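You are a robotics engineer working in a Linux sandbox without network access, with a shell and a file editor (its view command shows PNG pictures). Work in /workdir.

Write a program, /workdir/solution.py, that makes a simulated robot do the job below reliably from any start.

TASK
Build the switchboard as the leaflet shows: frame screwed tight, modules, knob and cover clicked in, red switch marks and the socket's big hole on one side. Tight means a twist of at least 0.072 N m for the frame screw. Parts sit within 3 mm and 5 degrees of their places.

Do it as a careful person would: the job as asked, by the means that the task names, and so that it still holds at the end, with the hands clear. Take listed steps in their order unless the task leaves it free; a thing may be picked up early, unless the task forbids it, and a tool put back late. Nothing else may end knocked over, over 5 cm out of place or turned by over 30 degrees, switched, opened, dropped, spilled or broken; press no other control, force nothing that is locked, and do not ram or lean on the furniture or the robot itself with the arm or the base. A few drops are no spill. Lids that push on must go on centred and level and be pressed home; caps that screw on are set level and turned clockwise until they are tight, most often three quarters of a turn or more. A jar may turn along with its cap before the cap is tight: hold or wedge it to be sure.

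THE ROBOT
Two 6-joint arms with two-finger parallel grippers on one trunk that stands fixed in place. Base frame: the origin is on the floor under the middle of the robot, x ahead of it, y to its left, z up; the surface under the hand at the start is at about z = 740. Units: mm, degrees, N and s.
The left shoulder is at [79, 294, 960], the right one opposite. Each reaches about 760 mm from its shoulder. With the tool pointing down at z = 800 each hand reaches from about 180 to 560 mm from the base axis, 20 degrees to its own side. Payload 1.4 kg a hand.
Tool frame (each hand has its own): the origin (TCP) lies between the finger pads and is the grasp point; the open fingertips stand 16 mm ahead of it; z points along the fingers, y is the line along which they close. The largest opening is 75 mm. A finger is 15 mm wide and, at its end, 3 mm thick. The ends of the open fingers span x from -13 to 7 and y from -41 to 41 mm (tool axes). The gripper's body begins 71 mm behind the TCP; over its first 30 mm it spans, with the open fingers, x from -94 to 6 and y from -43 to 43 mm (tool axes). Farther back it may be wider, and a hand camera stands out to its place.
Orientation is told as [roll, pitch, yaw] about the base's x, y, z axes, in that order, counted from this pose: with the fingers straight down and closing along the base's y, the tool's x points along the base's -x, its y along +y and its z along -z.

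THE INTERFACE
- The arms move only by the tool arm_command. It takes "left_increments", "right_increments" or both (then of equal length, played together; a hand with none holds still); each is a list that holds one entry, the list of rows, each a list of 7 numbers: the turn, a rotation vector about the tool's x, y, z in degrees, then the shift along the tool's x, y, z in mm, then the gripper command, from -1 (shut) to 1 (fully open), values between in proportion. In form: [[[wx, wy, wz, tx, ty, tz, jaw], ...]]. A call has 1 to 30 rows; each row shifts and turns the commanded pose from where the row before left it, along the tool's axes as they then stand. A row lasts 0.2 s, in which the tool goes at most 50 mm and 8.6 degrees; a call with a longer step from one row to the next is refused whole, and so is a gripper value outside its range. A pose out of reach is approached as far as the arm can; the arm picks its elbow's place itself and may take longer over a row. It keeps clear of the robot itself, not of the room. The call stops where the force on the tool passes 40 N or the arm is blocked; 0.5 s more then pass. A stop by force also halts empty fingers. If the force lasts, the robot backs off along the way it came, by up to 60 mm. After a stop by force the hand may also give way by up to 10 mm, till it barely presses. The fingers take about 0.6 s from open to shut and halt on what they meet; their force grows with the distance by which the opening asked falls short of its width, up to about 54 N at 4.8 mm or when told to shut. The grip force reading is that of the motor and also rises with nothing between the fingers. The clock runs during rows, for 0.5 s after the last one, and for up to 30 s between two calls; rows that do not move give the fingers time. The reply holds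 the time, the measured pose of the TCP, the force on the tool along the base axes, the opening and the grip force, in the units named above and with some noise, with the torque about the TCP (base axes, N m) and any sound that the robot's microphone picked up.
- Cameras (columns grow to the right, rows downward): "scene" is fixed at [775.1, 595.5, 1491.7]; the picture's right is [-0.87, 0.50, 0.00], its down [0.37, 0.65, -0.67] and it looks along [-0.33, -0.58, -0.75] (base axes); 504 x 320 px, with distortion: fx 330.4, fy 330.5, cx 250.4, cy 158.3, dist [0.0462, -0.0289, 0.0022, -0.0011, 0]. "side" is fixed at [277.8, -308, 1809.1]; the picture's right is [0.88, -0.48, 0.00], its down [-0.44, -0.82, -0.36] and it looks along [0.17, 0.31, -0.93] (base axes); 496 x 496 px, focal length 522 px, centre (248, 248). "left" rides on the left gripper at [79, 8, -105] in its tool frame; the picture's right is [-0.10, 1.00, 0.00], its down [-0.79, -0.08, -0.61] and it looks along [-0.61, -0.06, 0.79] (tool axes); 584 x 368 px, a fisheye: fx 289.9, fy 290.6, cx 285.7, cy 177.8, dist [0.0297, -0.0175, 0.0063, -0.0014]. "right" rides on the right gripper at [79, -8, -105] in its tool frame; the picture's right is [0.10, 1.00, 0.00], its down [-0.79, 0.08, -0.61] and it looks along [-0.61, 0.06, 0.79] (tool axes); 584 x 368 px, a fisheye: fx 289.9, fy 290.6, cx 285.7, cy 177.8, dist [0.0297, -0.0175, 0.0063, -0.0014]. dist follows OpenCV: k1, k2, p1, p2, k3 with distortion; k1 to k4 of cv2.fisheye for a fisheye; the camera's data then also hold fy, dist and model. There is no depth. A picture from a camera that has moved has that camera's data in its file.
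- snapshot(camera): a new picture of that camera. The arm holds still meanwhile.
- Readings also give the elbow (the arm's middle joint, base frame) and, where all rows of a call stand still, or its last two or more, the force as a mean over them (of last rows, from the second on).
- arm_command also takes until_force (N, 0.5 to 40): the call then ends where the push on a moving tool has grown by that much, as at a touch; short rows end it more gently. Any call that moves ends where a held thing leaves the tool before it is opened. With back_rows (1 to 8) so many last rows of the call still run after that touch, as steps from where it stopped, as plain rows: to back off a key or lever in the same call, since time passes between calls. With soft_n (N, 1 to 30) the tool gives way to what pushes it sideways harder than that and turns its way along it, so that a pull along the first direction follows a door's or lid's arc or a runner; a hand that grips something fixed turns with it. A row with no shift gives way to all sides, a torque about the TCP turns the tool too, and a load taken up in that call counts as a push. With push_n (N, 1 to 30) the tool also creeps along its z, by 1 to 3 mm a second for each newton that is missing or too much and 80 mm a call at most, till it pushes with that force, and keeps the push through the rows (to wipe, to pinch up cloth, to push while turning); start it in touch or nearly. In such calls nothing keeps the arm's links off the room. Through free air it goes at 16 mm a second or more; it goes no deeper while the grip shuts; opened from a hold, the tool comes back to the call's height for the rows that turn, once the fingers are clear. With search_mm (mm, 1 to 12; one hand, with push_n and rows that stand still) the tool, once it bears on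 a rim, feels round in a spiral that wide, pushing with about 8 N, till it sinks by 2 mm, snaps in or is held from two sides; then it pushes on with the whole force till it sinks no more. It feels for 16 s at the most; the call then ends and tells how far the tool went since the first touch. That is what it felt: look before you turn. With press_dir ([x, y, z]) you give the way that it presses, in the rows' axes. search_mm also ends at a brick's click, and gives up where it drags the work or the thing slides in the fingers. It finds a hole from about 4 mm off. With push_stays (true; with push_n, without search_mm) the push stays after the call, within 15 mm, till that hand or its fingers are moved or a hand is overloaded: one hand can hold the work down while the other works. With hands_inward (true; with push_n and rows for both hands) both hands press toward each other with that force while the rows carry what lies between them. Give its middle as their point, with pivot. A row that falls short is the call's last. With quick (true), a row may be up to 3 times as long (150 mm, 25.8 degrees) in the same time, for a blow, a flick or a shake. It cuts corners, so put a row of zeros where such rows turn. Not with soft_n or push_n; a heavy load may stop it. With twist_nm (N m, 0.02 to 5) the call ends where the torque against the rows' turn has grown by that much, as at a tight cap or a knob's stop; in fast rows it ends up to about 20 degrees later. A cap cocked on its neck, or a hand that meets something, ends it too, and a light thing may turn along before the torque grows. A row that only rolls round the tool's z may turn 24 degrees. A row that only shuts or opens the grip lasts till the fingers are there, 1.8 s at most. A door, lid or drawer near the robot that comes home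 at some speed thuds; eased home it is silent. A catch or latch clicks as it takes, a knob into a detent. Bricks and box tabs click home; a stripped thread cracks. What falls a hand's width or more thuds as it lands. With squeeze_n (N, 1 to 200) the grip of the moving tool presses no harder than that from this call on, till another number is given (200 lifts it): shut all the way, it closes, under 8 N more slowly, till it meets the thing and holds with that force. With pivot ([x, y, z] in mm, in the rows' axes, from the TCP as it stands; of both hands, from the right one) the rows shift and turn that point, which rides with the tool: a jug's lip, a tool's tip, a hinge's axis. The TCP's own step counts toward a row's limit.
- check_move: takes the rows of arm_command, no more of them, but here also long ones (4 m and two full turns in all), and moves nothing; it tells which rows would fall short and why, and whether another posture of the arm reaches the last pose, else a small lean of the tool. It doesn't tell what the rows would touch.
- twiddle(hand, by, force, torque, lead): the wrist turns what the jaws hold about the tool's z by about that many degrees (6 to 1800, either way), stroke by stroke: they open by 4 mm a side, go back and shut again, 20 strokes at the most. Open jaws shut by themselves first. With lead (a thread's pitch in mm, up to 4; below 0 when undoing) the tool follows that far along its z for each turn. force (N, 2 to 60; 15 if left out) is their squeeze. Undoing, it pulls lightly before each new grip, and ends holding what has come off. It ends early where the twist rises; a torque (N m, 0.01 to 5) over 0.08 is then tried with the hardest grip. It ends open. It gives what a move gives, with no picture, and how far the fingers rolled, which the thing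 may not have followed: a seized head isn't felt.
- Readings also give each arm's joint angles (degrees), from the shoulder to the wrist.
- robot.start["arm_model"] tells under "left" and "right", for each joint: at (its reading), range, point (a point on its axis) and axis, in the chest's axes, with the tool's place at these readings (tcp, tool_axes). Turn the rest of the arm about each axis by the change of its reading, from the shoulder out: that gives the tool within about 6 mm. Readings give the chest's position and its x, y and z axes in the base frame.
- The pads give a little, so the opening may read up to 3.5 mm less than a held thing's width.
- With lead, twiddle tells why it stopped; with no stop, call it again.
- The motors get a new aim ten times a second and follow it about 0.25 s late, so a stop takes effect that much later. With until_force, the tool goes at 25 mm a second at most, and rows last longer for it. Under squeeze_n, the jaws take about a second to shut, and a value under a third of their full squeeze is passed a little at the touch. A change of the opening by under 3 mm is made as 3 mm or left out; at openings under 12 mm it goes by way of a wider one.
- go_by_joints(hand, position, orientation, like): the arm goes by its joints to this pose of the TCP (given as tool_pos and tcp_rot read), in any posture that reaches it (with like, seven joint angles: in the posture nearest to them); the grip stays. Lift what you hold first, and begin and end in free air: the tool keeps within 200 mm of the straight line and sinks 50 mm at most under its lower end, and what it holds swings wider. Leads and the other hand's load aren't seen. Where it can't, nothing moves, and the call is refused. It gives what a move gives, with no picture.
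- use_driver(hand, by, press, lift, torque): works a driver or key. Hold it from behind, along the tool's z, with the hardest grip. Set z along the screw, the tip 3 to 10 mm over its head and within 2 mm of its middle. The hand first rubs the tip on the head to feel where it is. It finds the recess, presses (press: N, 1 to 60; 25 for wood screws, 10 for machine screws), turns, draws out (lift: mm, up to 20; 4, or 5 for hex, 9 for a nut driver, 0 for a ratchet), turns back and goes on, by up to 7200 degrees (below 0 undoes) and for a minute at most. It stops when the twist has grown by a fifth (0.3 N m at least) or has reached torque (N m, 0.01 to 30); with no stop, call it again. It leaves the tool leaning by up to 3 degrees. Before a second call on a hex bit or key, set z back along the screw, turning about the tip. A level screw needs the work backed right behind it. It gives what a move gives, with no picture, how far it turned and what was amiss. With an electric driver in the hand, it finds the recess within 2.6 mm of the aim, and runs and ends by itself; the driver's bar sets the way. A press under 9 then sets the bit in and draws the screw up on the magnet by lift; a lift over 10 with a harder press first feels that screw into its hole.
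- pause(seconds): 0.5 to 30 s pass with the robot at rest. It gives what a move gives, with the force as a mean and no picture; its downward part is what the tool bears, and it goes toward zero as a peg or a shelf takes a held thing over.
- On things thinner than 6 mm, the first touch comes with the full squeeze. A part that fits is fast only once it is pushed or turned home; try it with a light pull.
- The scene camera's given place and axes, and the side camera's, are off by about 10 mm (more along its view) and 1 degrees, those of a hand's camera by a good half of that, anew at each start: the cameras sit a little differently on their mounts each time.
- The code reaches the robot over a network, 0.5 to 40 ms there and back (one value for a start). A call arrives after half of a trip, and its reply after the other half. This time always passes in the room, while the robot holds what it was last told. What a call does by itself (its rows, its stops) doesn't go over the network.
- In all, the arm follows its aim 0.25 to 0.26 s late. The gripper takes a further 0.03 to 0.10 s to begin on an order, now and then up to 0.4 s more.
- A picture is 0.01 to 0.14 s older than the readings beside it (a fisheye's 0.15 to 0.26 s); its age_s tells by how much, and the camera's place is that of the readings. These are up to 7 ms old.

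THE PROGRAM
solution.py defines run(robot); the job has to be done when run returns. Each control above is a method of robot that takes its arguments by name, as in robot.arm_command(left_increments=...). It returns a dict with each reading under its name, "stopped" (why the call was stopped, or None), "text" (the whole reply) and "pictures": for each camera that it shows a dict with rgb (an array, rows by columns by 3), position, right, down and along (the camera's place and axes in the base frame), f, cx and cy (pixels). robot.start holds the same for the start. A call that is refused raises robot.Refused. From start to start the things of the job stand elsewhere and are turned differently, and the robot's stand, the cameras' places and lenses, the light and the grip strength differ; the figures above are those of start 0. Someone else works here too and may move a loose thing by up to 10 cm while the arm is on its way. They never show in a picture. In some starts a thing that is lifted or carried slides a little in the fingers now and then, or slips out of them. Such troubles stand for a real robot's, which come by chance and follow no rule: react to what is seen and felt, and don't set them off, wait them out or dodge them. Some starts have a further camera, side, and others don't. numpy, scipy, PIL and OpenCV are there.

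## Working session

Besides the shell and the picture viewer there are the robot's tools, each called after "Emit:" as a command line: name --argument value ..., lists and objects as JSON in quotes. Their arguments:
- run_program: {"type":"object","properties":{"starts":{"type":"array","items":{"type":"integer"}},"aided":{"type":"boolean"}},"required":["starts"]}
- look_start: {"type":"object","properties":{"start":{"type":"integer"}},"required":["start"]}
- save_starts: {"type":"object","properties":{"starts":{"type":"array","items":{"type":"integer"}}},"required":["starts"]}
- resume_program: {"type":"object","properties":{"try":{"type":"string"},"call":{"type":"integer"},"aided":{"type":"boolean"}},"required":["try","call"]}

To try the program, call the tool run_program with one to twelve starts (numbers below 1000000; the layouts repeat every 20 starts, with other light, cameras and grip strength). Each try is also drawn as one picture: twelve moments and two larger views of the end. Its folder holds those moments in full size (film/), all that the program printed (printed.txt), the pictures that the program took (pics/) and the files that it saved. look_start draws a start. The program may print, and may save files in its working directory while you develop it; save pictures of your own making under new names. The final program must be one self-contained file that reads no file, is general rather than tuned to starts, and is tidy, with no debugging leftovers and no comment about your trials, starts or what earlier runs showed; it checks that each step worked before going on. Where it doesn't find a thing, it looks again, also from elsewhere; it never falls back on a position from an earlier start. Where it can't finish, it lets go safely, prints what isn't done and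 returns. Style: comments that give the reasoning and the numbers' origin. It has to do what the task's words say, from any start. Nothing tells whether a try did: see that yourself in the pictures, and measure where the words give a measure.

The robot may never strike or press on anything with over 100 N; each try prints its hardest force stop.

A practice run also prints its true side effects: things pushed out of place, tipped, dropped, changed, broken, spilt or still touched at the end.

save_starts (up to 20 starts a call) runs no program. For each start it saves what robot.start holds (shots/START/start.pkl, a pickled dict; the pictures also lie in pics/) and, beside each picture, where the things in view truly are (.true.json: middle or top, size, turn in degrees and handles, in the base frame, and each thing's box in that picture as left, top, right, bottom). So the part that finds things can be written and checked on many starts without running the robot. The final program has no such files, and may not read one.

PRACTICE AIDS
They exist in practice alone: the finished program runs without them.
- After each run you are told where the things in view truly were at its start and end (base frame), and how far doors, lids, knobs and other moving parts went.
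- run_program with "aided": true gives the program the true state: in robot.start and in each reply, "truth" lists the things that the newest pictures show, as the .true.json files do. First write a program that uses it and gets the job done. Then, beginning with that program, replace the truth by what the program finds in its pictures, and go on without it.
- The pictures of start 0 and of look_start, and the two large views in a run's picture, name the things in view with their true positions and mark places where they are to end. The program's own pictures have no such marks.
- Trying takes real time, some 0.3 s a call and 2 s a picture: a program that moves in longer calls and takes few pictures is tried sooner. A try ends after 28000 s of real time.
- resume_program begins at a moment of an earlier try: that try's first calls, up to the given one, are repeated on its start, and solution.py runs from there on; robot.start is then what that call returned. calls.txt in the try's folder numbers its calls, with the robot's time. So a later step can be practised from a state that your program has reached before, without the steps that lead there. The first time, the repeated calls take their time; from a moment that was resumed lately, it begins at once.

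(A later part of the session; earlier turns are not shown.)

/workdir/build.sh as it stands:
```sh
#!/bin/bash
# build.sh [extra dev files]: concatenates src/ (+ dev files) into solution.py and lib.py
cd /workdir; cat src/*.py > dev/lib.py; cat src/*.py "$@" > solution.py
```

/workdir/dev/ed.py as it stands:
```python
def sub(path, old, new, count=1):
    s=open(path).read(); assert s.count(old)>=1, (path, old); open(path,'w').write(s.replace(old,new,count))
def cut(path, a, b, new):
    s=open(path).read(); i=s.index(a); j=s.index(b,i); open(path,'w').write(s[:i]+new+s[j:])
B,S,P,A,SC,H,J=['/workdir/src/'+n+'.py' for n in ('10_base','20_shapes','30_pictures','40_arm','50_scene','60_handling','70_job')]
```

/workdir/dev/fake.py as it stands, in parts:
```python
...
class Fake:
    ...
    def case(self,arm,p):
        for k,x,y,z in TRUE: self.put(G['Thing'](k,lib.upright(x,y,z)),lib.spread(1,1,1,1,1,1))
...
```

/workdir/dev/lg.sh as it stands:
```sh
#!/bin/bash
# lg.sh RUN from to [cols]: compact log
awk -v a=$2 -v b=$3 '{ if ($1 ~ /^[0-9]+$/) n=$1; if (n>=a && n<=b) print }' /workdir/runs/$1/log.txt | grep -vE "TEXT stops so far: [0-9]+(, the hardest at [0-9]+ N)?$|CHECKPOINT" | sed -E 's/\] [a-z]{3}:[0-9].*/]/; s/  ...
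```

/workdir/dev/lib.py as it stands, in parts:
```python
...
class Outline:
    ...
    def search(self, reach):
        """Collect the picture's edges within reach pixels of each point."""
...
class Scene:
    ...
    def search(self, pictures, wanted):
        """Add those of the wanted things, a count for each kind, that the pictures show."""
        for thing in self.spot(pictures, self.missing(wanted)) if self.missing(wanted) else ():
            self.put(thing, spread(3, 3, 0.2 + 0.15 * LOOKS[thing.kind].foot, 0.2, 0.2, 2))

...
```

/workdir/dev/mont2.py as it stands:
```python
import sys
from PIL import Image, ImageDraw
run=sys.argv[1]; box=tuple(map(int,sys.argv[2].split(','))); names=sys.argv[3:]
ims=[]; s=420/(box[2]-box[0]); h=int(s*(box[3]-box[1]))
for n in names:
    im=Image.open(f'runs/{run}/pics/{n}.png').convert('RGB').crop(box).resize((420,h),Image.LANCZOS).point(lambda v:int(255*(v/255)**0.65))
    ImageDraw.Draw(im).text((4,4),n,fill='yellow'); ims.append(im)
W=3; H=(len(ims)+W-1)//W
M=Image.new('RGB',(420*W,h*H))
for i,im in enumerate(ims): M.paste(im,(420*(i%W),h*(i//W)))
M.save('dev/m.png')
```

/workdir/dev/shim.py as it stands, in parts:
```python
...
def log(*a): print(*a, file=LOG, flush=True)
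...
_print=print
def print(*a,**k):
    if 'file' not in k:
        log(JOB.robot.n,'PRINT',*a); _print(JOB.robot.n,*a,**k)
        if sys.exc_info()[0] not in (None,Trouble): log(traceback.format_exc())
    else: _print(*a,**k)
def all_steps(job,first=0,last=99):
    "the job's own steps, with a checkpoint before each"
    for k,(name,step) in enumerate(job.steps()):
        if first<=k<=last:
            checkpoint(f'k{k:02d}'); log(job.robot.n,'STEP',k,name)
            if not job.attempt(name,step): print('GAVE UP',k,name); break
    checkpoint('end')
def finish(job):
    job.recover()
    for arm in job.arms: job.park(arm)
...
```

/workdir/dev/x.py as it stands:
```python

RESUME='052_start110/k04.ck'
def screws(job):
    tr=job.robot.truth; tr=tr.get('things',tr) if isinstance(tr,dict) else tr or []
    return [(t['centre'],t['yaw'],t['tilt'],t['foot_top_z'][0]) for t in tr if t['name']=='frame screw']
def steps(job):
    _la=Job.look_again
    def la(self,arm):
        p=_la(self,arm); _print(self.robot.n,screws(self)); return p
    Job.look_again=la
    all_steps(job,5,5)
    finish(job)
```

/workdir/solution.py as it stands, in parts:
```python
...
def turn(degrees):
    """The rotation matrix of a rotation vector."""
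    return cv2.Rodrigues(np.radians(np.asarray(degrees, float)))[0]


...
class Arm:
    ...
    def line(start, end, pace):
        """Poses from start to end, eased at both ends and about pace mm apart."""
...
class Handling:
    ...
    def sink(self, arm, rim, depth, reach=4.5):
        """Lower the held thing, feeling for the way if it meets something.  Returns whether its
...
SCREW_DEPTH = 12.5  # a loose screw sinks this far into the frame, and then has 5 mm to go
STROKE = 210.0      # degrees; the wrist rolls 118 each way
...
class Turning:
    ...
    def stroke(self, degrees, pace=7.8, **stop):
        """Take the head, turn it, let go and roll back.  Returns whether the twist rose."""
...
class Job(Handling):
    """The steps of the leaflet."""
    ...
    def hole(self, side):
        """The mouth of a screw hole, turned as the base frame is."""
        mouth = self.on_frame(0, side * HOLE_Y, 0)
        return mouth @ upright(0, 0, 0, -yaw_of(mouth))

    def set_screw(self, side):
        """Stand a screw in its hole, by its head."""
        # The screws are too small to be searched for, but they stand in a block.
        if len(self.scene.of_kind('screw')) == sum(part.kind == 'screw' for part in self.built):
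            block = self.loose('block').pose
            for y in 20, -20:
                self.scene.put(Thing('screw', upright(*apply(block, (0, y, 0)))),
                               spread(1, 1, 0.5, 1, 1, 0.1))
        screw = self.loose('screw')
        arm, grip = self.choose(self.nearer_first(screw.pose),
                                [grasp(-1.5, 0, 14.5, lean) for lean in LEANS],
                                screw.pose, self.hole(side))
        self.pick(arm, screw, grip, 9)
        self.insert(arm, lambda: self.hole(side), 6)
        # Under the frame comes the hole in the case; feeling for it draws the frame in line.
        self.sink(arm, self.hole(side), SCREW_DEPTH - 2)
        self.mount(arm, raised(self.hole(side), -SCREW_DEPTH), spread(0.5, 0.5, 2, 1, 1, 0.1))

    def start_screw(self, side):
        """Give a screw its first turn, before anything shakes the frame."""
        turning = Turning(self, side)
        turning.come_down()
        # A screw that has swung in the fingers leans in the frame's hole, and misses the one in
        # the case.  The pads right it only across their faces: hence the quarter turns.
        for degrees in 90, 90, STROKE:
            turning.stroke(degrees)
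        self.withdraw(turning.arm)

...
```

Emit:
resume_program --try "052_start110" --call 184 --aided true

```text
start 110: the program ran to its end; ended at 294 s after 51 calls; force stops 0; side effects: none; picture: runs/060_start110/film.png
truly, at the start (base frame, mm): module frame middle [575.0, -75.0, 763.0], turned -90.0 degrees; fuse module middle [460.0, 145.0, 765.0], turned -90.0 degrees; indicator module middle [460.0, 265.0, 765.0], turned -90.0 degrees; switch module middle [550.0, 145.0, 765.0], turned -90.0 degrees; switch module middle [550.0, 205.0, 765.0], turned -90.0 degrees; switch module middle [550.0, 265.0, 765.0], turned -90.0 degrees; switch module middle [640.0, 205.0, 765.0], turned -90.0 degrees; bell module middle [460.0, 205.0, 765.0], turned -90.0 degrees; dimmer module middle [460.0, -310.0, 768.0], turned -90.0 degrees; socket module middle [460.0, -395.0, 763.0], turned -90.0 degrees; dimmer knob middle [545.0, -310.0, 756.0], turned -90.0 degrees; cover plate middle [680.0, -75.0, 763.0], turned -90.0 degrees; switchboard case middle [470.0, -75.0, 768.0], turned -90.0 degrees; switchboard board middle [570.0, -75.0, 749.0], turned -90.0 degrees; yellow t-shirt middle [549.0, 492.0, 772.0], its own corners (two of the hem, then the upper outer ends) [[545.0, 571.0, 741.0], [553.0, 499.0, 741.0], [451.0, 443.0, 741.0], [626.0, 547.0, 741.0]], the middle of its top edge [526.0, 408.0, 745.0], 20% lying open
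truly, at the end (base frame, mm): module frame middle [471.0, -74.0, 787.0], turned -90.0 degrees; frame screw middle [471.0, 74.0, 790.0], turned -89.0 degrees; fuse module middle [460.0, 145.0, 765.0], turned -90.0 degrees; indicator module middle [460.0, 265.0, 765.0], turned -90.0 degrees; switch module middle [550.0, 145.0, 765.0], turned -90.0 degrees; switch module middle [550.0, 205.0, 765.0], turned -90.0 degrees; switch module middle [550.0, 265.0, 765.0], turned -90.0 degrees; switch module middle [640.0, 205.0, 765.0], turned -90.0 degrees; bell module middle [460.0, 205.0, 765.0], turned -90.0 degrees; dimmer module middle [460.0, -310.0, 768.0], turned -90.0 degrees; socket module middle [460.0, -395.0, 763.0], turned -90.0 degrees; dimmer knob middle [545.0, -310.0, 756.0], turned -90.0 degrees; cover plate middle [680.0, -75.0, 763.0], turned -90.0 degrees; switchboard case middle [471.0, -74.0, 768.0], turned -90.0 degrees; cross screwdriver middle [620.0, -410.0, 763.0], turned -180.0 degrees; yellow t-shirt middle [549.0, 492.0, 772.0], its own corners (two of the hem, then the upper outer ends) [[545.0, 571.0, 741.0], [553.0, 499.0, 741.0], [451.0, 443.0, 741.0], [626.0, 547.0, 741.0]], the middle of its top edge [526.0, 408.0, 745.0], 20% lying open
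208 [([471.0, -222.0, 790.0], 161.0, 0, 779.0)]
218 [([470.0, -222.0, 790.0], 73.0, 0, 779.0)]
228 [([471.0, -222.0, 789.0], -135.0, 0, 778.0)]
231 [([471.0, 74.0, 790.0], -89.0, 0, 779.0), ([471.0, -222.0, 789.0], -135.0, 0, 778.0)]
235 real 135 s
```

```bash
cd /workdir && sed -i "s#^RESUME=.*#RESUME='036_start43/k04.ck'#" dev/x.py && ./build.sh dev/shim.py dev/x.py; dev/lg.sh 060_start110 198 231 130
```

```text
198 r 3 [470.8 -223.5 798.4] lag [-0.6 0.3 -3.1] F [0.1 -0.1 1.3] w 21.7 miss [-0.6 -0.6 1.1] creep
199 r 2 [471.1 -222.9 792.2] lag [-0.5 0.3 -2] F [-3 -1.2 0.7] w 21.7 miss [-0.1 -0 -1.1] creep
200 r 1 [471.6 -222.9 792] lag [-0.7 0.4 -2] F [-0.1 -0.3 0.8] w 21.7 miss [0.3 -0.1 0] creep
201 r 3 [469.8 -222.2 789.6] lag [-4.9 0 -6.5] F [1.1 0.3 2.5] w 21.7 sweep<stroke
202 r 3 [472.1 -221.8 790.1] lag [-6.9 -0.4 -7] F [1 0.2 3] w 7.8  grip<stroke
203 r 13 [467.5 -222.2 790.4] lag [0.8 0.4 -6.8] F [-10.3 -1.1 3.4] w 7.7 sweep<stroke
204 r 1 [467.9 -221.7 791.1] lag [-0.1 -0.5 -3.2] F [3.8 1.2 1.5] w 7.7 ease<stroke
205 r 3 [467.7 -221.6 790.9] lag [0.1 -0.5 -3] F [-0.3 -1.5 1.4] w 21.7 grip<stroke
206 r 14 [470 -223.4 792.4] lag [1.1 0.5 1.9] F [-6.8 -2.2 0] w 21.7 sweep<stroke
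207 r 1 [470.2 -223.3 792.6] lag [0.9 0.4 1.7] F [-1.3 -0.5 -0.3] w 21.7 rest<stroke
208 LOOK right [0.6 -0.5 -0.5 -0 -0.1 0]
 moved case 0.47 [0.1 1.1 -0 0 0 0.3] [470 -75 748][0 0 0] true [471, -74, 768] y-90 t0 z [748, 788]
 moved frame 0.66 [0.1 1.1 0 -0 -0 0.3] [470.2 -74 781.8][0 0.2 0.1] true [470, -73, 787] y-90 t0 z [782, 792]
 moved screw 0.00 [-0.6 1.1 -0 -0 -0 0.3] [469.9 72.7 778.1][-0.2 0.1 5.7] true [471, -222, 790] y161 t0 z [779, 801]
 moved screw 0.28 [1 0.9 -0 0 -0 0.3] [469 -223 778.9][1 -0.1 5.7] true [471, -222, 790] y161 t0 z [779, 801]
209 r 1 [470.6 -223.4 793.1] lag [1.4 1.1 1.9] F [-1 -0.5 0] w 21.7 miss [-0.5 -0.6 -0.2] creep
210 r 1 [472.3 -223 792.5] lag [0.3 1.3 1.5] F [-4.1 -1.4 1.4] w 21.7 miss [1 -0.3 0.5] creep
211 r 4 [469.9 -222.1 790] lag [-5 -0.1 -6.9] F [-0.6 -1.6 2.4] w 21.7 sweep<stroke
212 r 3 [469.7 -222.5 789.9] lag [-4.7 0.3 -6.8] F [-1.3 -0.7 2] w 7.7  grip<stroke
213 r 13 [470.2 -223.3 790.3] lag [-1.8 1.5 -6.8] F [-8.1 -1.7 1.8] w 7.7 sweep<stroke
214 r 1 [470.1 -223.3 790.9] lag [-0.5 0.4 -2.9] F [-3.4 -1 -0.1] w 7.7 ease<stroke
215 r 3 [471 -223.3 791.1] lag [-1.4 0.4 -3.1] F [2.9 -0.1 1.2] w 21.7 grip<stroke
216 r 14 [470 -223.9 791.8] lag [1.1 1 2.6] F [4.4 0.8 0] w 21.7 sweep<stroke
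217 r 1 [469.9 -223.9 791.6] lag [1.2 1 2.8] F [2.5 0.5 -0.6] w 21.7 rest<stroke
218 LOOK right [-0.3 0.3 0.2 0 0 0]
 moved screw 0.00 [0.9 -0.2 -0.1 0 -0 -0.1] [470.1 72.8 777.9][-0.2 0.1 5.7] true [470, -222, 790] y73 t0 z [779, 801]
 moved screw 0.68 [0.8 0.1 -0.9 -0.1 0.3 -0.1] [469.7 -222.7 778][0.9 0.2 5.7] true [470, -222, 790] y73 t0 z [779, 801]
219 r 1 [471.3 -222.8 794.1] lag [1.1 0.9 2.2] F [4.1 1.9 -0.6] w 21.7 miss [0.1 0 0.7] creep
220 r 1 [471.5 -222.3 794.2] lag [0.8 0.4 0.1] F [-6.3 -3 -0.1] w 21.7 miss [0.3 0.5 2.1] creep
221 r 4 [470.1 -222.3 790] lag [-5.2 0 -6.8] F [1.9 0.1 3.7] w 21.7 sweep<stroke
222 r 3 [469.7 -222.4 790] lag [-4.8 0.1 -6.8] F [-0.9 -0.9 2.4] w 7.7  grip<stroke
223 r 28 [469.9 -222.7 790.3] lag [-4.6 -0.5 -7.3] F [3.8 -0.9 3.4] w 7.7 sweep<stroke
224 r 1 [469.5 -222.6 790.6] lag [-0.9 -0.2 -2.4] F [-1 -0.1 0.1] w 7.7 ease<stroke
225 r 3 [469.8 -222.5 790.7] lag [-1.3 -0.2 -2.5] F [-1.7 -0.1 0] w 21.7 grip<stroke
226 r 29 [470.5 -223.4 791.9] lag [0.6 0.5 2.5] F [4.3 1.8 0.9] w 21.7 sweep<stroke
227 r 1 [470.3 -223.4 791.7] lag [0.9 0.5 2.8] F [2.7 1.1 0] w 21.7 rest<stroke
228 LOOK right [-0.3 -0.3 0 -0 0 -0]
 moved screw 0.55 [0.1 -0.4 -0.6 -0.2 0.1 -0] [469.7 -222.8 777.4][0.6 0.2 5.7] true [471, -222, 789] y-135 t0 z [778, 800]
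229 r 3 [469.4 -223.2 813.2] lag [0.8 0.5 3.5] F [-0.2 0.6 -1.6] w 21.7 move<rise
230 r 1 [469.4 -223.1 813.2] lag [0.8 0.4 3.6] F [-0.4 -0.1 -0.4] w 21.7 rest<rise
231 LOOK right [-0.2 -0.3 0.2 -0 -0 -0]
 moved screw 0.60 [-0 0.2 0 -0.1 0.1 -0.1] [469.8 -222.8 777.4][0.6 0.3 5.7] true [471, -222, 789] y-135 t0 z [778, 800]
```

Emit:
resume_program --try "036_start43" --call 214 --aided true

```text
start 43: the program ran to its end; ended at 357 s after 51 calls; force stops 0; side effects: none; picture: runs/061_start43/film.png
truly, at the start (base frame, mm): module frame middle [575.0, -75.0, 763.0], turned -90.0 degrees; frame screw middle [625.0, -305.0, 759.0], turned -90.0 degrees; frame screw middle [625.0, -345.0, 759.0], turned -90.0 degrees; fuse module middle [460.0, 145.0, 765.0], turned -90.0 degrees; indicator module middle [460.0, 265.0, 765.0], turned -90.0 degrees; switch module middle [550.0, 145.0, 765.0], turned -90.0 degrees; switch module middle [550.0, 205.0, 765.0], turned -90.0 degrees; switch module middle [550.0, 265.0, 765.0], turned -90.0 degrees; switch module middle [640.0, 205.0, 765.0], turned -90.0 degrees; bell module middle [460.0, 205.0, 765.0], turned -90.0 degrees; dimmer module middle [460.0, -310.0, 768.0], turned -90.0 degrees; socket module middle [460.0, -395.0, 763.0], turned -90.0 degrees; dimmer knob middle [545.0, -310.0, 756.0], turned -90.0 degrees; cover plate middle [680.0, -75.0, 763.0], turned -90.0 degrees; yellow t-shirt middle [549.0, 492.0, 772.0], its own corners (two of the hem, then the upper outer ends) [[545.0, 571.0, 741.0], [553.0, 499.0, 741.0], [451.0, 443.0, 741.0], [626.0, 547.0, 741.0]], the middle of its top edge [526.0, 408.0, 745.0], 20% lying open; cross screwdriver middle [620.0, -410.0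, 763.0], turned -180.0 degrees
truly, at the end (base frame, mm): module frame middle [469.0, -75.0, 787.0], turned -90.0 degrees; frame screw middle [469.0, 73.0, 790.0], turned -90.0 degrees; frame screw middle [470.0, -224.0, 790.0], turned 169.0 degrees; fuse module middle [460.0, 145.0, 765.0], turned -90.0 degrees; indicator module middle [460.0, 265.0, 765.0], turned -90.0 degrees; switch module middle [550.0, 145.0, 765.0], turned -90.0 degrees; switch module middle [550.0, 205.0, 765.0], turned -90.0 degrees; switch module middle [550.0, 265.0, 765.0], turned -90.0 degrees; switch module middle [640.0, 205.0, 765.0], turned -90.0 degrees; bell module middle [460.0, 205.0, 765.0], turned -90.0 degrees; dimmer module middle [460.0, -310.0, 768.0], turned -90.0 degrees; socket module middle [460.0, -395.0, 763.0], turned -90.0 degrees; dimmer knob middle [545.0, -310.0, 756.0], turned -90.0 degrees; cover plate middle [680.0, -75.0, 763.0], turned -90.0 degrees; yellow t-shirt middle [549.0, 492.0, 772.0], its own corners (two of the hem, then the upper outer ends) [[545.0, 571.0, 741.0], [553.0, 499.0, 741.0], [451.0, 443.0, 741.0], [626.0, 547.0, 741.0]], the middle of its top edge [526.0, 408.0, 745.0], 20% lying open; switchboard case middle [469.0, -75.0, 768.0], turned -90.0 degrees
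238 [([469.0, 73.0, 790.0], -90.0, 0, 779.0), ([470.0, -223.0, 792.0], 149.0, 18, 780.0)]
248 [([469.0, 73.0, 790.0], -90.0, 0, 779.0), ([468.0, -222.0, 790.0], 18.0, 13, 778.0)]
258 [([469.0, 73.0, 790.0], -90.0, 0, 779.0), ([470.0, -224.0, 790.0], 169.0, 11, 778.0)]
261 [([469.0, 73.0, 790.0], -90.0, 0, 779.0), ([470.0, -224.0, 790.0], 169.0, 11, 778.0)]
265 real 213 s
```

```bash
cd /workdir && sed -i "s#^RESUME=.*#RESUME='034_start19/k04.ck'#" dev/x.py && ./build.sh dev/shim.py dev/x.py
```

```text
(no output)
```

Emit:
resume_program --try "034_start19" --call 230 --aided true

```text
start 19: the program ran to its end; ended at 392 s after 62 calls; force stops 0; side effects: none; picture: runs/062_start19/film.png
truly, at the start (base frame, mm): module frame middle [575.0, -75.0, 763.0], turned -90.0 degrees; fuse module middle [460.0, 145.0, 765.0], turned -90.0 degrees; indicator module middle [460.0, 265.0, 765.0], turned -90.0 degrees; switch module middle [550.0, 145.0, 765.0], turned -90.0 degrees; switch module middle [550.0, 205.0, 765.0], turned -90.0 degrees; switch module middle [550.0, 265.0, 765.0], turned -90.0 degrees; switch module middle [640.0, 205.0, 765.0], turned -90.0 degrees; bell module middle [460.0, 205.0, 765.0], turned -90.0 degrees; dimmer module middle [460.0, -310.0, 768.0], turned -90.0 degrees; socket module middle [460.0, -395.0, 763.0], turned -90.0 degrees; dimmer knob middle [545.0, -310.0, 756.0], turned -90.0 degrees; cover plate middle [680.0, -75.0, 763.0], turned -90.0 degrees; switchboard case middle [470.0, -75.0, 768.0], turned -90.0 degrees; yellow t-shirt middle [549.0, 492.0, 772.0], its own corners (two of the hem, then the upper outer ends) [[545.0, 571.0, 741.0], [553.0, 499.0, 741.0], [451.0, 443.0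, 741.0], [626.0, 547.0, 741.0]], the middle of its top edge [526.0, 408.0, 745.0], 20% lying open; switchboard board middle [570.0, -75.0, 749.0], turned -90.0 degrees
truly, at the end (base frame, mm): module frame middle [470.0, -75.0, 787.0], turned -90.0 degrees; frame screw middle [470.0, 72.0, 790.0], turned -88.0 degrees; fuse module middle [460.0, 145.0, 765.0], turned -90.0 degrees; indicator module middle [460.0, 265.0, 765.0], turned -90.0 degrees; switch module middle [550.0, 145.0, 765.0], turned -90.0 degrees; switch module middle [550.0, 205.0, 765.0], turned -90.0 degrees; switch module middle [550.0, 265.0, 765.0], turned -90.0 degrees; switch module middle [640.0, 205.0, 765.0], turned -90.0 degrees; bell module middle [460.0, 205.0, 765.0], turned -90.0 degrees; dimmer module middle [460.0, -310.0, 768.0], turned -90.0 degrees; socket module middle [460.0, -395.0, 763.0], turned -90.0 degrees; dimmer knob middle [545.0, -310.0, 756.0], turned -90.0 degrees; cover plate middle [680.0, -75.0, 763.0], turned -90.0 degrees; yellow t-shirt middle [549.0, 492.0, 772.0], its own corners (two of the hem, then the upper outer ends) [[545.0, 571.0, 741.0], [553.0, 499.0, 741.0], [451.0, 443.0, 741.0], [626.0, 547.0, 741.0]], the middle of its top edge [526.0, 408.0, 745.0], 20% lying open; switchboard case middle [470.0, -76.0, 768.0], turned -90.0 degrees; cross screwdriver middle [620.0, -410.0, 763.0], turned -180.0 degrees
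254 [([471.0, -225.0, 790.0], -106.0, 16, 777.0)]
264 [([468.0, -225.0, 790.0], 161.0, 14, 778.0)]
274 [([470.0, -224.0, 790.0], 88.0, 0, 779.0)]
284 [([470.0, -224.0, 789.0], -119.0, 0, 778.0)]
287 [([470.0, -224.0, 789.0], -119.0, 0, 778.0)]
292 real 237 s
```

```bash
cd /workdir; dev/lg.sh 061_start43 221 261 150 | grep -v "moved \(case\|frame\)\|rest<\|ease<\|^ moved screw 0.00"; python3 dev/mont2.py 061_start43 220,60,360,200 $(ls runs/061_start43/pics | grep png | grep right | sed 's/.png//' | tail -7 | head -7 | tr '\n' ' ')
```

```text
221 r 15 [468.7 -223.4 817.4] lag [0.2 1.3 -0.8] F [-0.5 -0.7 2] w 21.8 sweep<come_down
223 LOOK right [-0.5 -0.4 0.2 0.1 -0 0.1]
 moved screw 0.65 [-0.2 -0.2 0.2 0.3 -0.1 0] [469.6 -223.4 778.3][1.1 -0 1.2] true [469, -224, 792] y-88 t17 z [780, 805]
224 r 15 [471.3 -225 815.4] lag [-0.3 1.7 1.3] F [-6.1 -1.9 -0.5] w 21.8 sweep<come_down
226 LOOK right [-0.3 0.3 0.5 0.4 -0.2 -0.1]
 moved screw 0.68 [-0.2 -0.1 0.5 0 -0.2 -0] [469.2 -223.4 778.9][1.2 -0.3 1.2] true [469, -224, 792] y-88 t17 z [780, 805]
227 r 3 [472.3 -222.5 808.1] lag [-1.5 0.1 -3.5] F [1.5 0.4 1.5] w 21.8 miss [1 0.6 4.5] creep
228 r 3 [471 -222.8 797.1] lag [-1.4 -0.3 -3] F [-0.6 0.4 0.9] w 21.8 miss [-0.2 0.3 -0.5] creep
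229 r 1 [468.8 -223.7 792] lag [0.8 0.2 -1.2] F [-4.6 -0.3 -0.2] w 21.8 miss [-2.1 -0.4 -1.7] creep
230 r 1 [471.7 -222.7 791.8] lag [0.2 -0.3 -0.6] F [0.1 -0.4 0.5] w 21.8 miss [0.6 0.5 -0.6] creep
231 r 4 [470.4 -222.7 789.7] lag [-5.5 0.1 -6.2] F [0.6 0.6 2.1] w 21.8 sweep<stroke
232 r 3 [469.9 -222.9 789.7] lag [-5 0.2 -6.2] F [-0.1 0.1 1] w 7.6  grip<stroke
233 r 13 [467.5 -224 790.7] lag [0.5 1.6 -6.6] F [-9 -2.1 3] w 7.6 sweep<stroke
235 r 3 [468.4 -223.3 791] lag [-0.6 -0.1 -2.8] F [0.8 0.5 0.3] w 21.8 grip<stroke
236 r 14 [470 -223 791.9] lag [1 -0.2 2.8] F [-4.6 -1.7 0.5] w 21.8 sweep<stroke
238 LOOK right [0.4 -0 -0.2 -0 -0 0]
 moved screw 0.38 [-0.3 0.1 0 0 -0 0.2] [469.1 -223.4 779][1.2 -0.3 1.2] true [470, -223, 792] y149 t18 z [780, 804]
239 r 1 [472.4 -223.2 794.4] lag [0.2 0.6 2] F [4.4 0.3 -0.9] w 21.8 miss [1.3 -0.1 0.6] creep
240 r 1 [471.7 -223 793.6] lag [-0.5 0.5 0.8] F [2.9 1.3 0.3] w 21.8 miss [0.6 0.1 1.1] creep
241 r 4 [469 -222.8 789.9] lag [-4.3 0.3 -6.3] F [0.7 -0.3 3.2] w 21.8 sweep<stroke
242 r 3 [470.2 -222.7 790.1] lag [-5.6 0.1 -6.5] F [-1.7 -0.8 1.4] w 7  grip<stroke
243 r 13 [470.4 -223.7 791] lag [-2.3 1.4 -6.9] F [2.4 0.6 2.8] w 7 sweep<stroke
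245 r 3 [471.5 -225.6 791.2] lag [-1.8 2.2 -2.6] F [-2.7 -0.3 0.8] w 22.1 grip<stroke
246 r 14 [471 -223.8 793.5] lag [-0.1 0.6 1.3] F [5.4 2.3 -0.2] w 22.1 sweep<stroke
248 LOOK right [0.2 -0 0 -0.1 -0.1 0]
 moved screw 0.33 [-0.4 0.2 0 0 -0 0] [469.1 -223.4 779][1.2 -0.3 1.2] true [468, -222, 790] y18 t13 z [778, 802]
249 r 1 [471 -223.6 793.2] lag [0.1 0.4 2.3] F [3.3 0.9 -1.3] w 22.1 miss [0.2 -0.4 -0.7] creep
250 r 1 [470.7 -223.1 793] lag [0.2 0.3 1.9] F [2.8 0.4 -0.1] w 22.1 miss [-0.2 0.1 0.4] creep
251 r 4 [468.8 -222.8 789.9] lag [-4.2 0.2 -6.2] F [-3 -0.7 3.3] w 22.1 sweep<stroke
252 r 3 [469.2 -223 790] lag [-4.6 0.5 -6.3] F [-0.5 0.5 2.5] w 7.6  grip<stroke
253 r 28 [471.7 -223.3 790.4] lag [-6.6 -0.1 -6.9] F [4.3 -0.2 2.5] w 7.6 sweep<stroke
255 r 3 [471 -223.2 790.4] lag [-1.1 -0.2 -1.8] F [-1.2 -1.3 0.2] w 21.6 grip<stroke
256 r 29 [470.3 -224.1 792.6] lag [0.4 0.9 2.3] F [3.8 1 -1.8] w 21.6 sweep<stroke
258 LOOK right [0 0 -0.1 -0 -0 0]
 moved screw 0.20 [0.6 -0.3 0 0 -0 0.1] [469.1 -223.4 779][1.2 -0.3 1.2] true [470, -224, 790] y169 t11 z [778, 802]
259 r 3 [467.2 -223.9 813] lag [2.2 0.2 4.5] F [1.6 -0.3 -3] w 21.6 move<rise
261 LOOK right [0.1 -0.3 -0.1 -0 -0 -0]
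 moved screw 0.67 [-0.1 -0 -0.8 -0 0 -0.4] [469.3 -223.3 778.1][1.1 -0.3 1.2] true [470, -224, 790] y169 t11 z [778, 802]
```

View /workdir/dev/m.png

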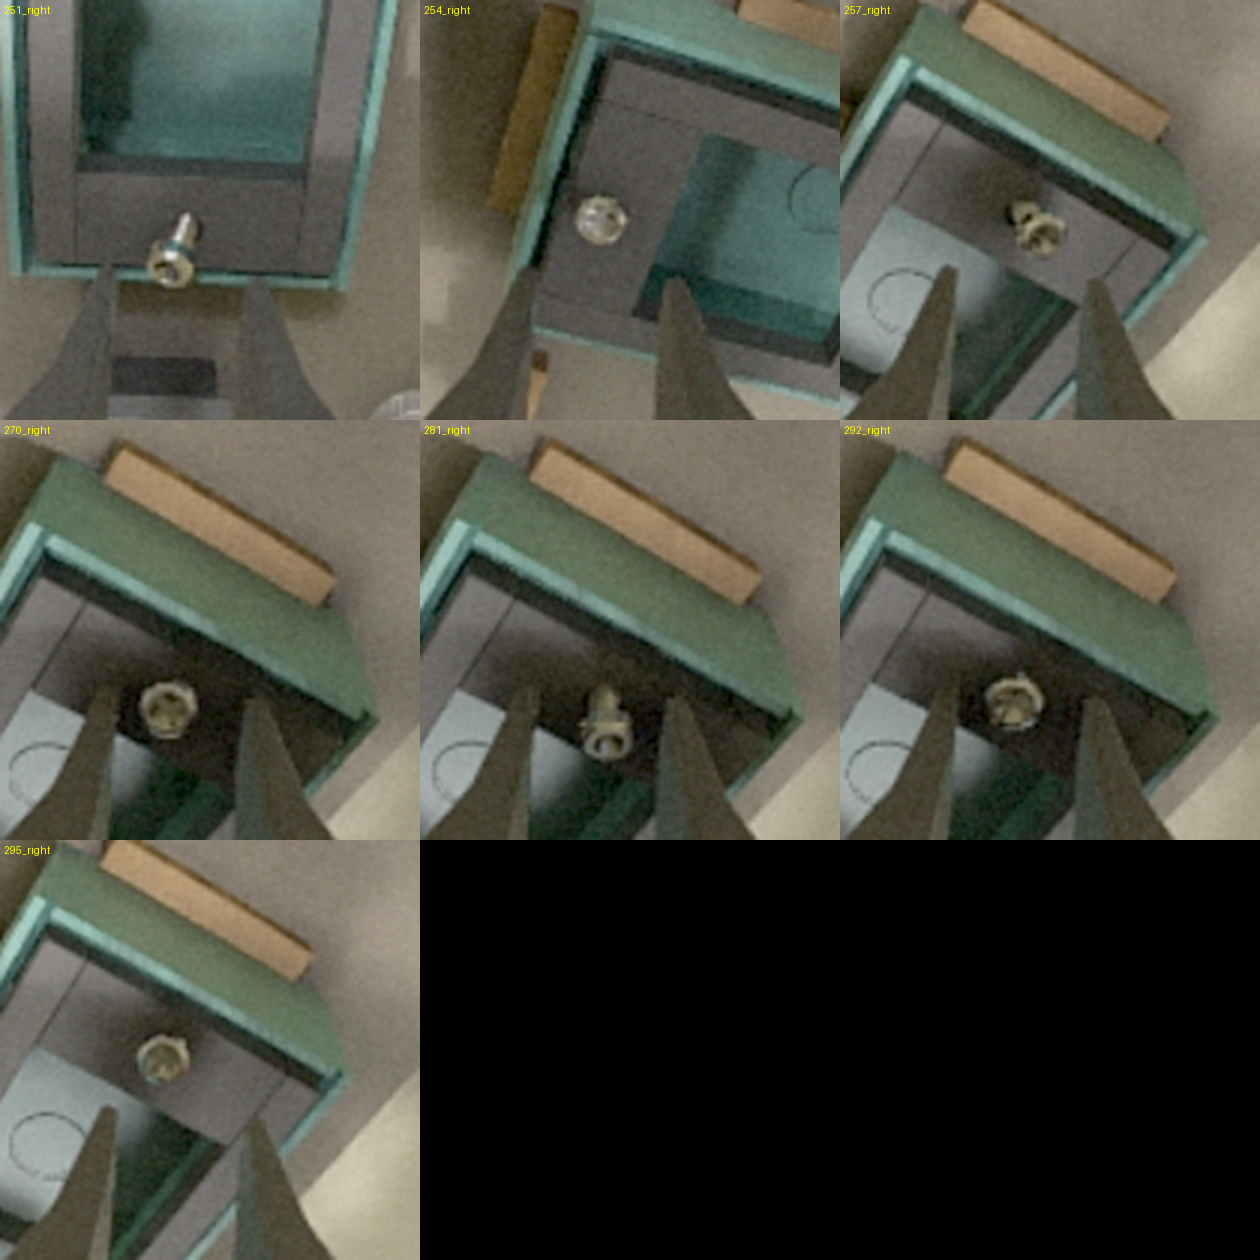

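```bash
cd /workdir && python3 - <<'E'
import glob,re
for f in sorted(glob.glob('runs/0[3-5]*/log.txt')):
    L=open(f).read().split('\n'); step=None
    for i,l in enumerate(L):
        m=re.search(r'STEP (\d+) (.*)',l)
        if m: step=m.group(2); i0=i
        if step and 'setting the' in step and 'screw' in step and 'grip<release' in l:
            seq=[x for x in L[i0:i] if ' tip ' in x and ('sink' in x or 'insert' in x)]
            code=''.join('F' if 'feel_around' in x else 'U' if 'rise' in x else '' for x in seq)
            last=[x for x in seq if 'creep' in x][-1]
            z=re.search(r'tip \[(.*?)\] lag \[(.*?)\]',last); 
            held=[x for x in L[i0:i] if 'held screw' in x][-1]
            hz=float(re.findall(r'\] \[(.*?)\]\[',held)[0].split()[2]); tz=re.search(r'z \[([\d.]+)',held)
            look=[x for x in L[i0:i] if ' tip ' in x and 'rest<' in x][-1]
            mv=next(x for x in L[i:] if 'moved screw' in x)
            feels=[re.search(r'tip \[(.*?)\]',x).group(1).split()[2] for x in seq if 'feel_around' in x]
            print(f[5:17],step[12:17],code.ljust(5),'feel->',feels,'tip',z.group(1).split()[2],'lag',z.group(2).split()[2],'|',re.search(r'tilt.*',mv).group(0))
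E
```

```text
Traceback (most recent call last):
  File "<stdin>", line 10, in <module>
IndexError: list index out of range
```

```bash
cd /workdir && cat > dev/sinks.py <<'E'
import glob,re,sys
for f in sorted(glob.glob(f'runs/{sys.argv[1]}*/log.txt')):
    L=open(f).read().split('\n'); step=None
    for i,l in enumerate(L):
        m=re.search(r'STEP (\d+) (.*)',l)
        if m: step=m.group(2); i0=i
        if step and 'setting the' in step and 'screw' in step and 'grip<release' in l:
            seq=[x for x in L[i0:i] if ' tip ' in x and ('sink' in x or 'insert' in x)]
            if not seq: continue
            code=''.join('F' if 'feel_around' in x else 'U' if 'rise' in x else '' for x in seq)
            tip=lambda x: re.search(r'tip \[(.*?)\] lag \[(.*?)\]',x)
            z=tip(seq[-1])
            mv=next((x for x in L[i:] if 'moved screw' in x),'tilt ?')
            feels=[tip(x).group(1).split()[2] for x in seq if 'feel_around' in x]
            print(f[5:17],step[12:17],code.ljust(5),'feel->',' '.join(feels).ljust(24),'tip',z.group(1).split()[2],'lag',z.group(2).split()[2],'|',(re.search(r'tilt.*',mv) or [''])[0])
E
python3 dev/sinks.py '0[3-5]'
```

```text
034_start15/ left  FUUFUUF feel-> 804.8 804.8 796.5        tip 796.5 lag -2.6 | tilt 0 z [779.0, 801.0]
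034_start15/ right       feel->                          tip 816.6 lag -3. | tilt 0 z [779.0, 801.0]
034_start16/ left        feel->                          tip 814.7 lag -0.9 | tilt 0 z [779.0, 801.0]
034_start16/ right       feel->                          tip 818.6 lag -2. | tilt 0 z [779.0, 801.0]
034_start19/ left  FUUFUUFUUFF feel-> 805.4 804.9 805.2 793. 792. tip 792. lag -8.9 | tilt 0 z [779.0, 801.0]
034_start19/ right       feel->                          tip 818.8 lag -1.8 | tilt 18 z [780.0, 805.0]
034_start22/ left  F     feel-> 796.7                    tip 796.7 lag -1.8 | tilt 0 z [779.0, 801.0]
034_start22/ right       feel->                          tip 817.4 lag -2.8 | tilt 0 z [779.0, 801.0]
036_start40/ left  FUUFF feel-> 805.1 796.4 792.6        tip 792.6 lag -3.3 | tilt 0 z [779.0, 801.0]
036_start40/ right F     feel-> 797.                     tip 797. lag -1.2 | tilt 0 z [779.0, 801.0]
036_start41/ left        feel->                          tip 813. lag -1.5 | tilt 0 z [779.0, 801.0]
036_start41/ right FUU   feel-> 804.4                    tip 822.2 lag -0.8 | tilt 0 z [779.0, 801.0]
036_start43/ left  F     feel-> 794.                     tip 794. lag -1. | tilt 0 z [779.0, 801.0]
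036_start43/ right FUUFUUF feel-> 806.2 806.2 800.         tip 800. lag -1.5 | tilt 17 z [780.0, 805.0]
036_start44/ left  FF    feel-> 797.6 792.1              tip 792.1 lag -7.4 | tilt 0 z [779.0, 801.0]
036_start44/ right FUUF  feel-> 803.8 798.1              tip 798.1 lag -1.2 | tilt 0 z [779.0, 801.0]
052_start110 left        feel->                          tip 816.3 lag -1.9 | tilt 0 z [779.0, 801.0]
052_start110 right FUUF  feel-> 805.3 798.9              tip 798.9 lag -0.8 | tilt 18 z [780.0, 805.0]
052_start111 left  F     feel-> 791.9                    tip 791.9 lag -9.8 | tilt 0 z [779.0, 801.0]
052_start111 right       feel->                          tip 817.2 lag -2.6 | tilt 0 z [779.0, 801.0]
054_start203 left  FUUFF feel-> 806.4 798.6 793.         tip 793. lag -4.1 | tilt 0 z [779.0, 801.0]
054_start203 right F     feel-> 793.4                    tip 793.4 lag -4. | tilt 0 z [779.0, 801.0]
```

```bash
cd /workdir && sed -i "s/z=tip(seq\[-1\])/z=tip([x for x in L[i0:i] if ' tip ' in x and 'creep' in x][-1])/" dev/sinks.py && python3 dev/sinks.py '0[3-5]'; grep -n "BOSS_TOP\b.*=\|HOLE_Y *=" src/*.py | head -3
```

```text
034_start15/ left  FUUFUUF feel-> 804.8 804.8 796.5        tip 794.4 lag -2.8 | tilt 0 z [779.0, 801.0]
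034_start15/ right       feel->                          tip 793.8 lag -4.5 | tilt 0 z [779.0, 801.0]
034_start16/ left        feel->                          tip 791.7 lag -2.5 | tilt 0 z [779.0, 801.0]
034_start16/ right       feel->                          tip 795.8 lag -2. | tilt 0 z [779.0, 801.0]
034_start19/ left  FUUFUUFUUFF feel-> 805.4 804.9 805.2 793. 792. tip 792.8 lag -6.2 | tilt 0 z [779.0, 801.0]
034_start19/ right       feel->                          tip 794.2 lag -1. | tilt 18 z [780.0, 805.0]
034_start22/ left  F     feel-> 796.7                    tip 792.8 lag 1.4 | tilt 0 z [779.0, 801.0]
034_start22/ right       feel->                          tip 793.5 lag -1.9 | tilt 0 z [779.0, 801.0]
036_start40/ left  FUUFF feel-> 805.1 796.4 792.6        tip 792.3 lag -0.8 | tilt 0 z [779.0, 801.0]
036_start40/ right F     feel-> 797.                     tip 791.5 lag -4.5 | tilt 0 z [779.0, 801.0]
036_start41/ left        feel->                          tip 792.2 lag -2.2 | tilt 0 z [779.0, 801.0]
036_start41/ right FUU   feel-> 804.4                    tip 795.1 lag -2.7 | tilt 0 z [779.0, 801.0]
036_start43/ left  F     feel-> 794.                     tip 796.8 lag 8.2 | tilt 0 z [779.0, 801.0]
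036_start43/ right FUUFUUF feel-> 806.2 806.2 800.         tip 796.2 lag -4.3 | tilt 17 z [780.0, 805.0]
036_start44/ left  FF    feel-> 797.6 792.1              tip 792.1 lag -4.6 | tilt 0 z [779.0, 801.0]
036_start44/ right FUUF  feel-> 803.8 798.1              tip 794.4 lag -2.6 | tilt 0 z [779.0, 801.0]
052_start110 left        feel->                          tip 794.7 lag -2.4 | tilt 0 z [779.0, 801.0]
052_start110 right FUUF  feel-> 805.3 798.9              tip 795.7 lag -2.7 | tilt 18 z [780.0, 805.0]
052_start111 left  F     feel-> 791.9                    tip 792.2 lag -9.4 | tilt 0 z [779.0, 801.0]
052_start111 right       feel->                          tip 795. lag -4. | tilt 0 z [779.0, 801.0]
054_start203 left  FUUFF feel-> 806.4 798.6 793.         tip 793.7 lag -0.9 | tilt 0 z [779.0, 801.0]
054_start203 right F     feel-> 793.4                    tip 793.6 lag -1.4 | tilt 0 z [779.0, 801.0]
src/20_shapes.py:130:HOLE_Y = 147.5      # the screw holes, from the middle
src/20_shapes.py:131:BOSS_TOP = 34.0     # the frame rests on bosses and corner pads of this height
```

```bash
cd /workdir && python3 - <<'E'
exec(open('/workdir/dev/ed.py').read())
sub(J,'''        # Under the frame comes the hole in the case; feeling for it draws the frame in line.
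        self.sink(arm, self.hole(side), SCREW_DEPTH - 2)
''','''        # Under the frame comes the hole in the case; feeling for it draws the frame in line.
        # Its rim is only 3 mm above its thread, so the screw is felt about wherever it stops.
        self.sink(arm, self.hole(side), SCREW_DEPTH + 2)
''')
sub(J,'''        # A screw that has swung in the fingers leans in the frame's hole, and misses the one in
        # the case.  The pads right it only across their faces: hence the quarter turns.
        for degrees in 90, 90, STROKE:
            turning.stroke(degrees)
''','''        # A screw that has swung in the fingers leans in its hole, clear of the thread.  The pads
        # right it only across their faces, so they take it anew after each quarter turn.
        for _ in range(4):
            turning.stroke(90)
''')
E
cat > dev/x.py <<'E'

RESUME=None
def screws(job):
    tr=job.robot.truth; tr=tr.get('things',tr) if isinstance(tr,dict) else tr or []
    return [(round(t['centre'][1]),t['yaw'],t['tilt'],t['foot_top_z'][0]) for t in tr if t['name']=='frame screw' and t['centre'][0]<550]
def steps(job):
    _la=Job.look_again; seen=[]
    def la(self,arm):
        p=_la(self,arm); seen.append(' '.join(f'{"LR"[s[0]<0]}{s[1]:.0f}/{s[2]}/{s[3]-700:.0f}' for s in screws(self) if (s[0]>0)==(K<4)) or '?'); return p
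    all_steps(job,0,1)
    Job.look_again=la
    for K in 2,3,4,5:
        del seen[:]; all_steps(job,K,K); _print(K,', '.join(seen))
    finish(job)
E
./build.sh dev/shim.py dev/x.py; python3 -m py_compile solution.py
```

```text
(no output)
```

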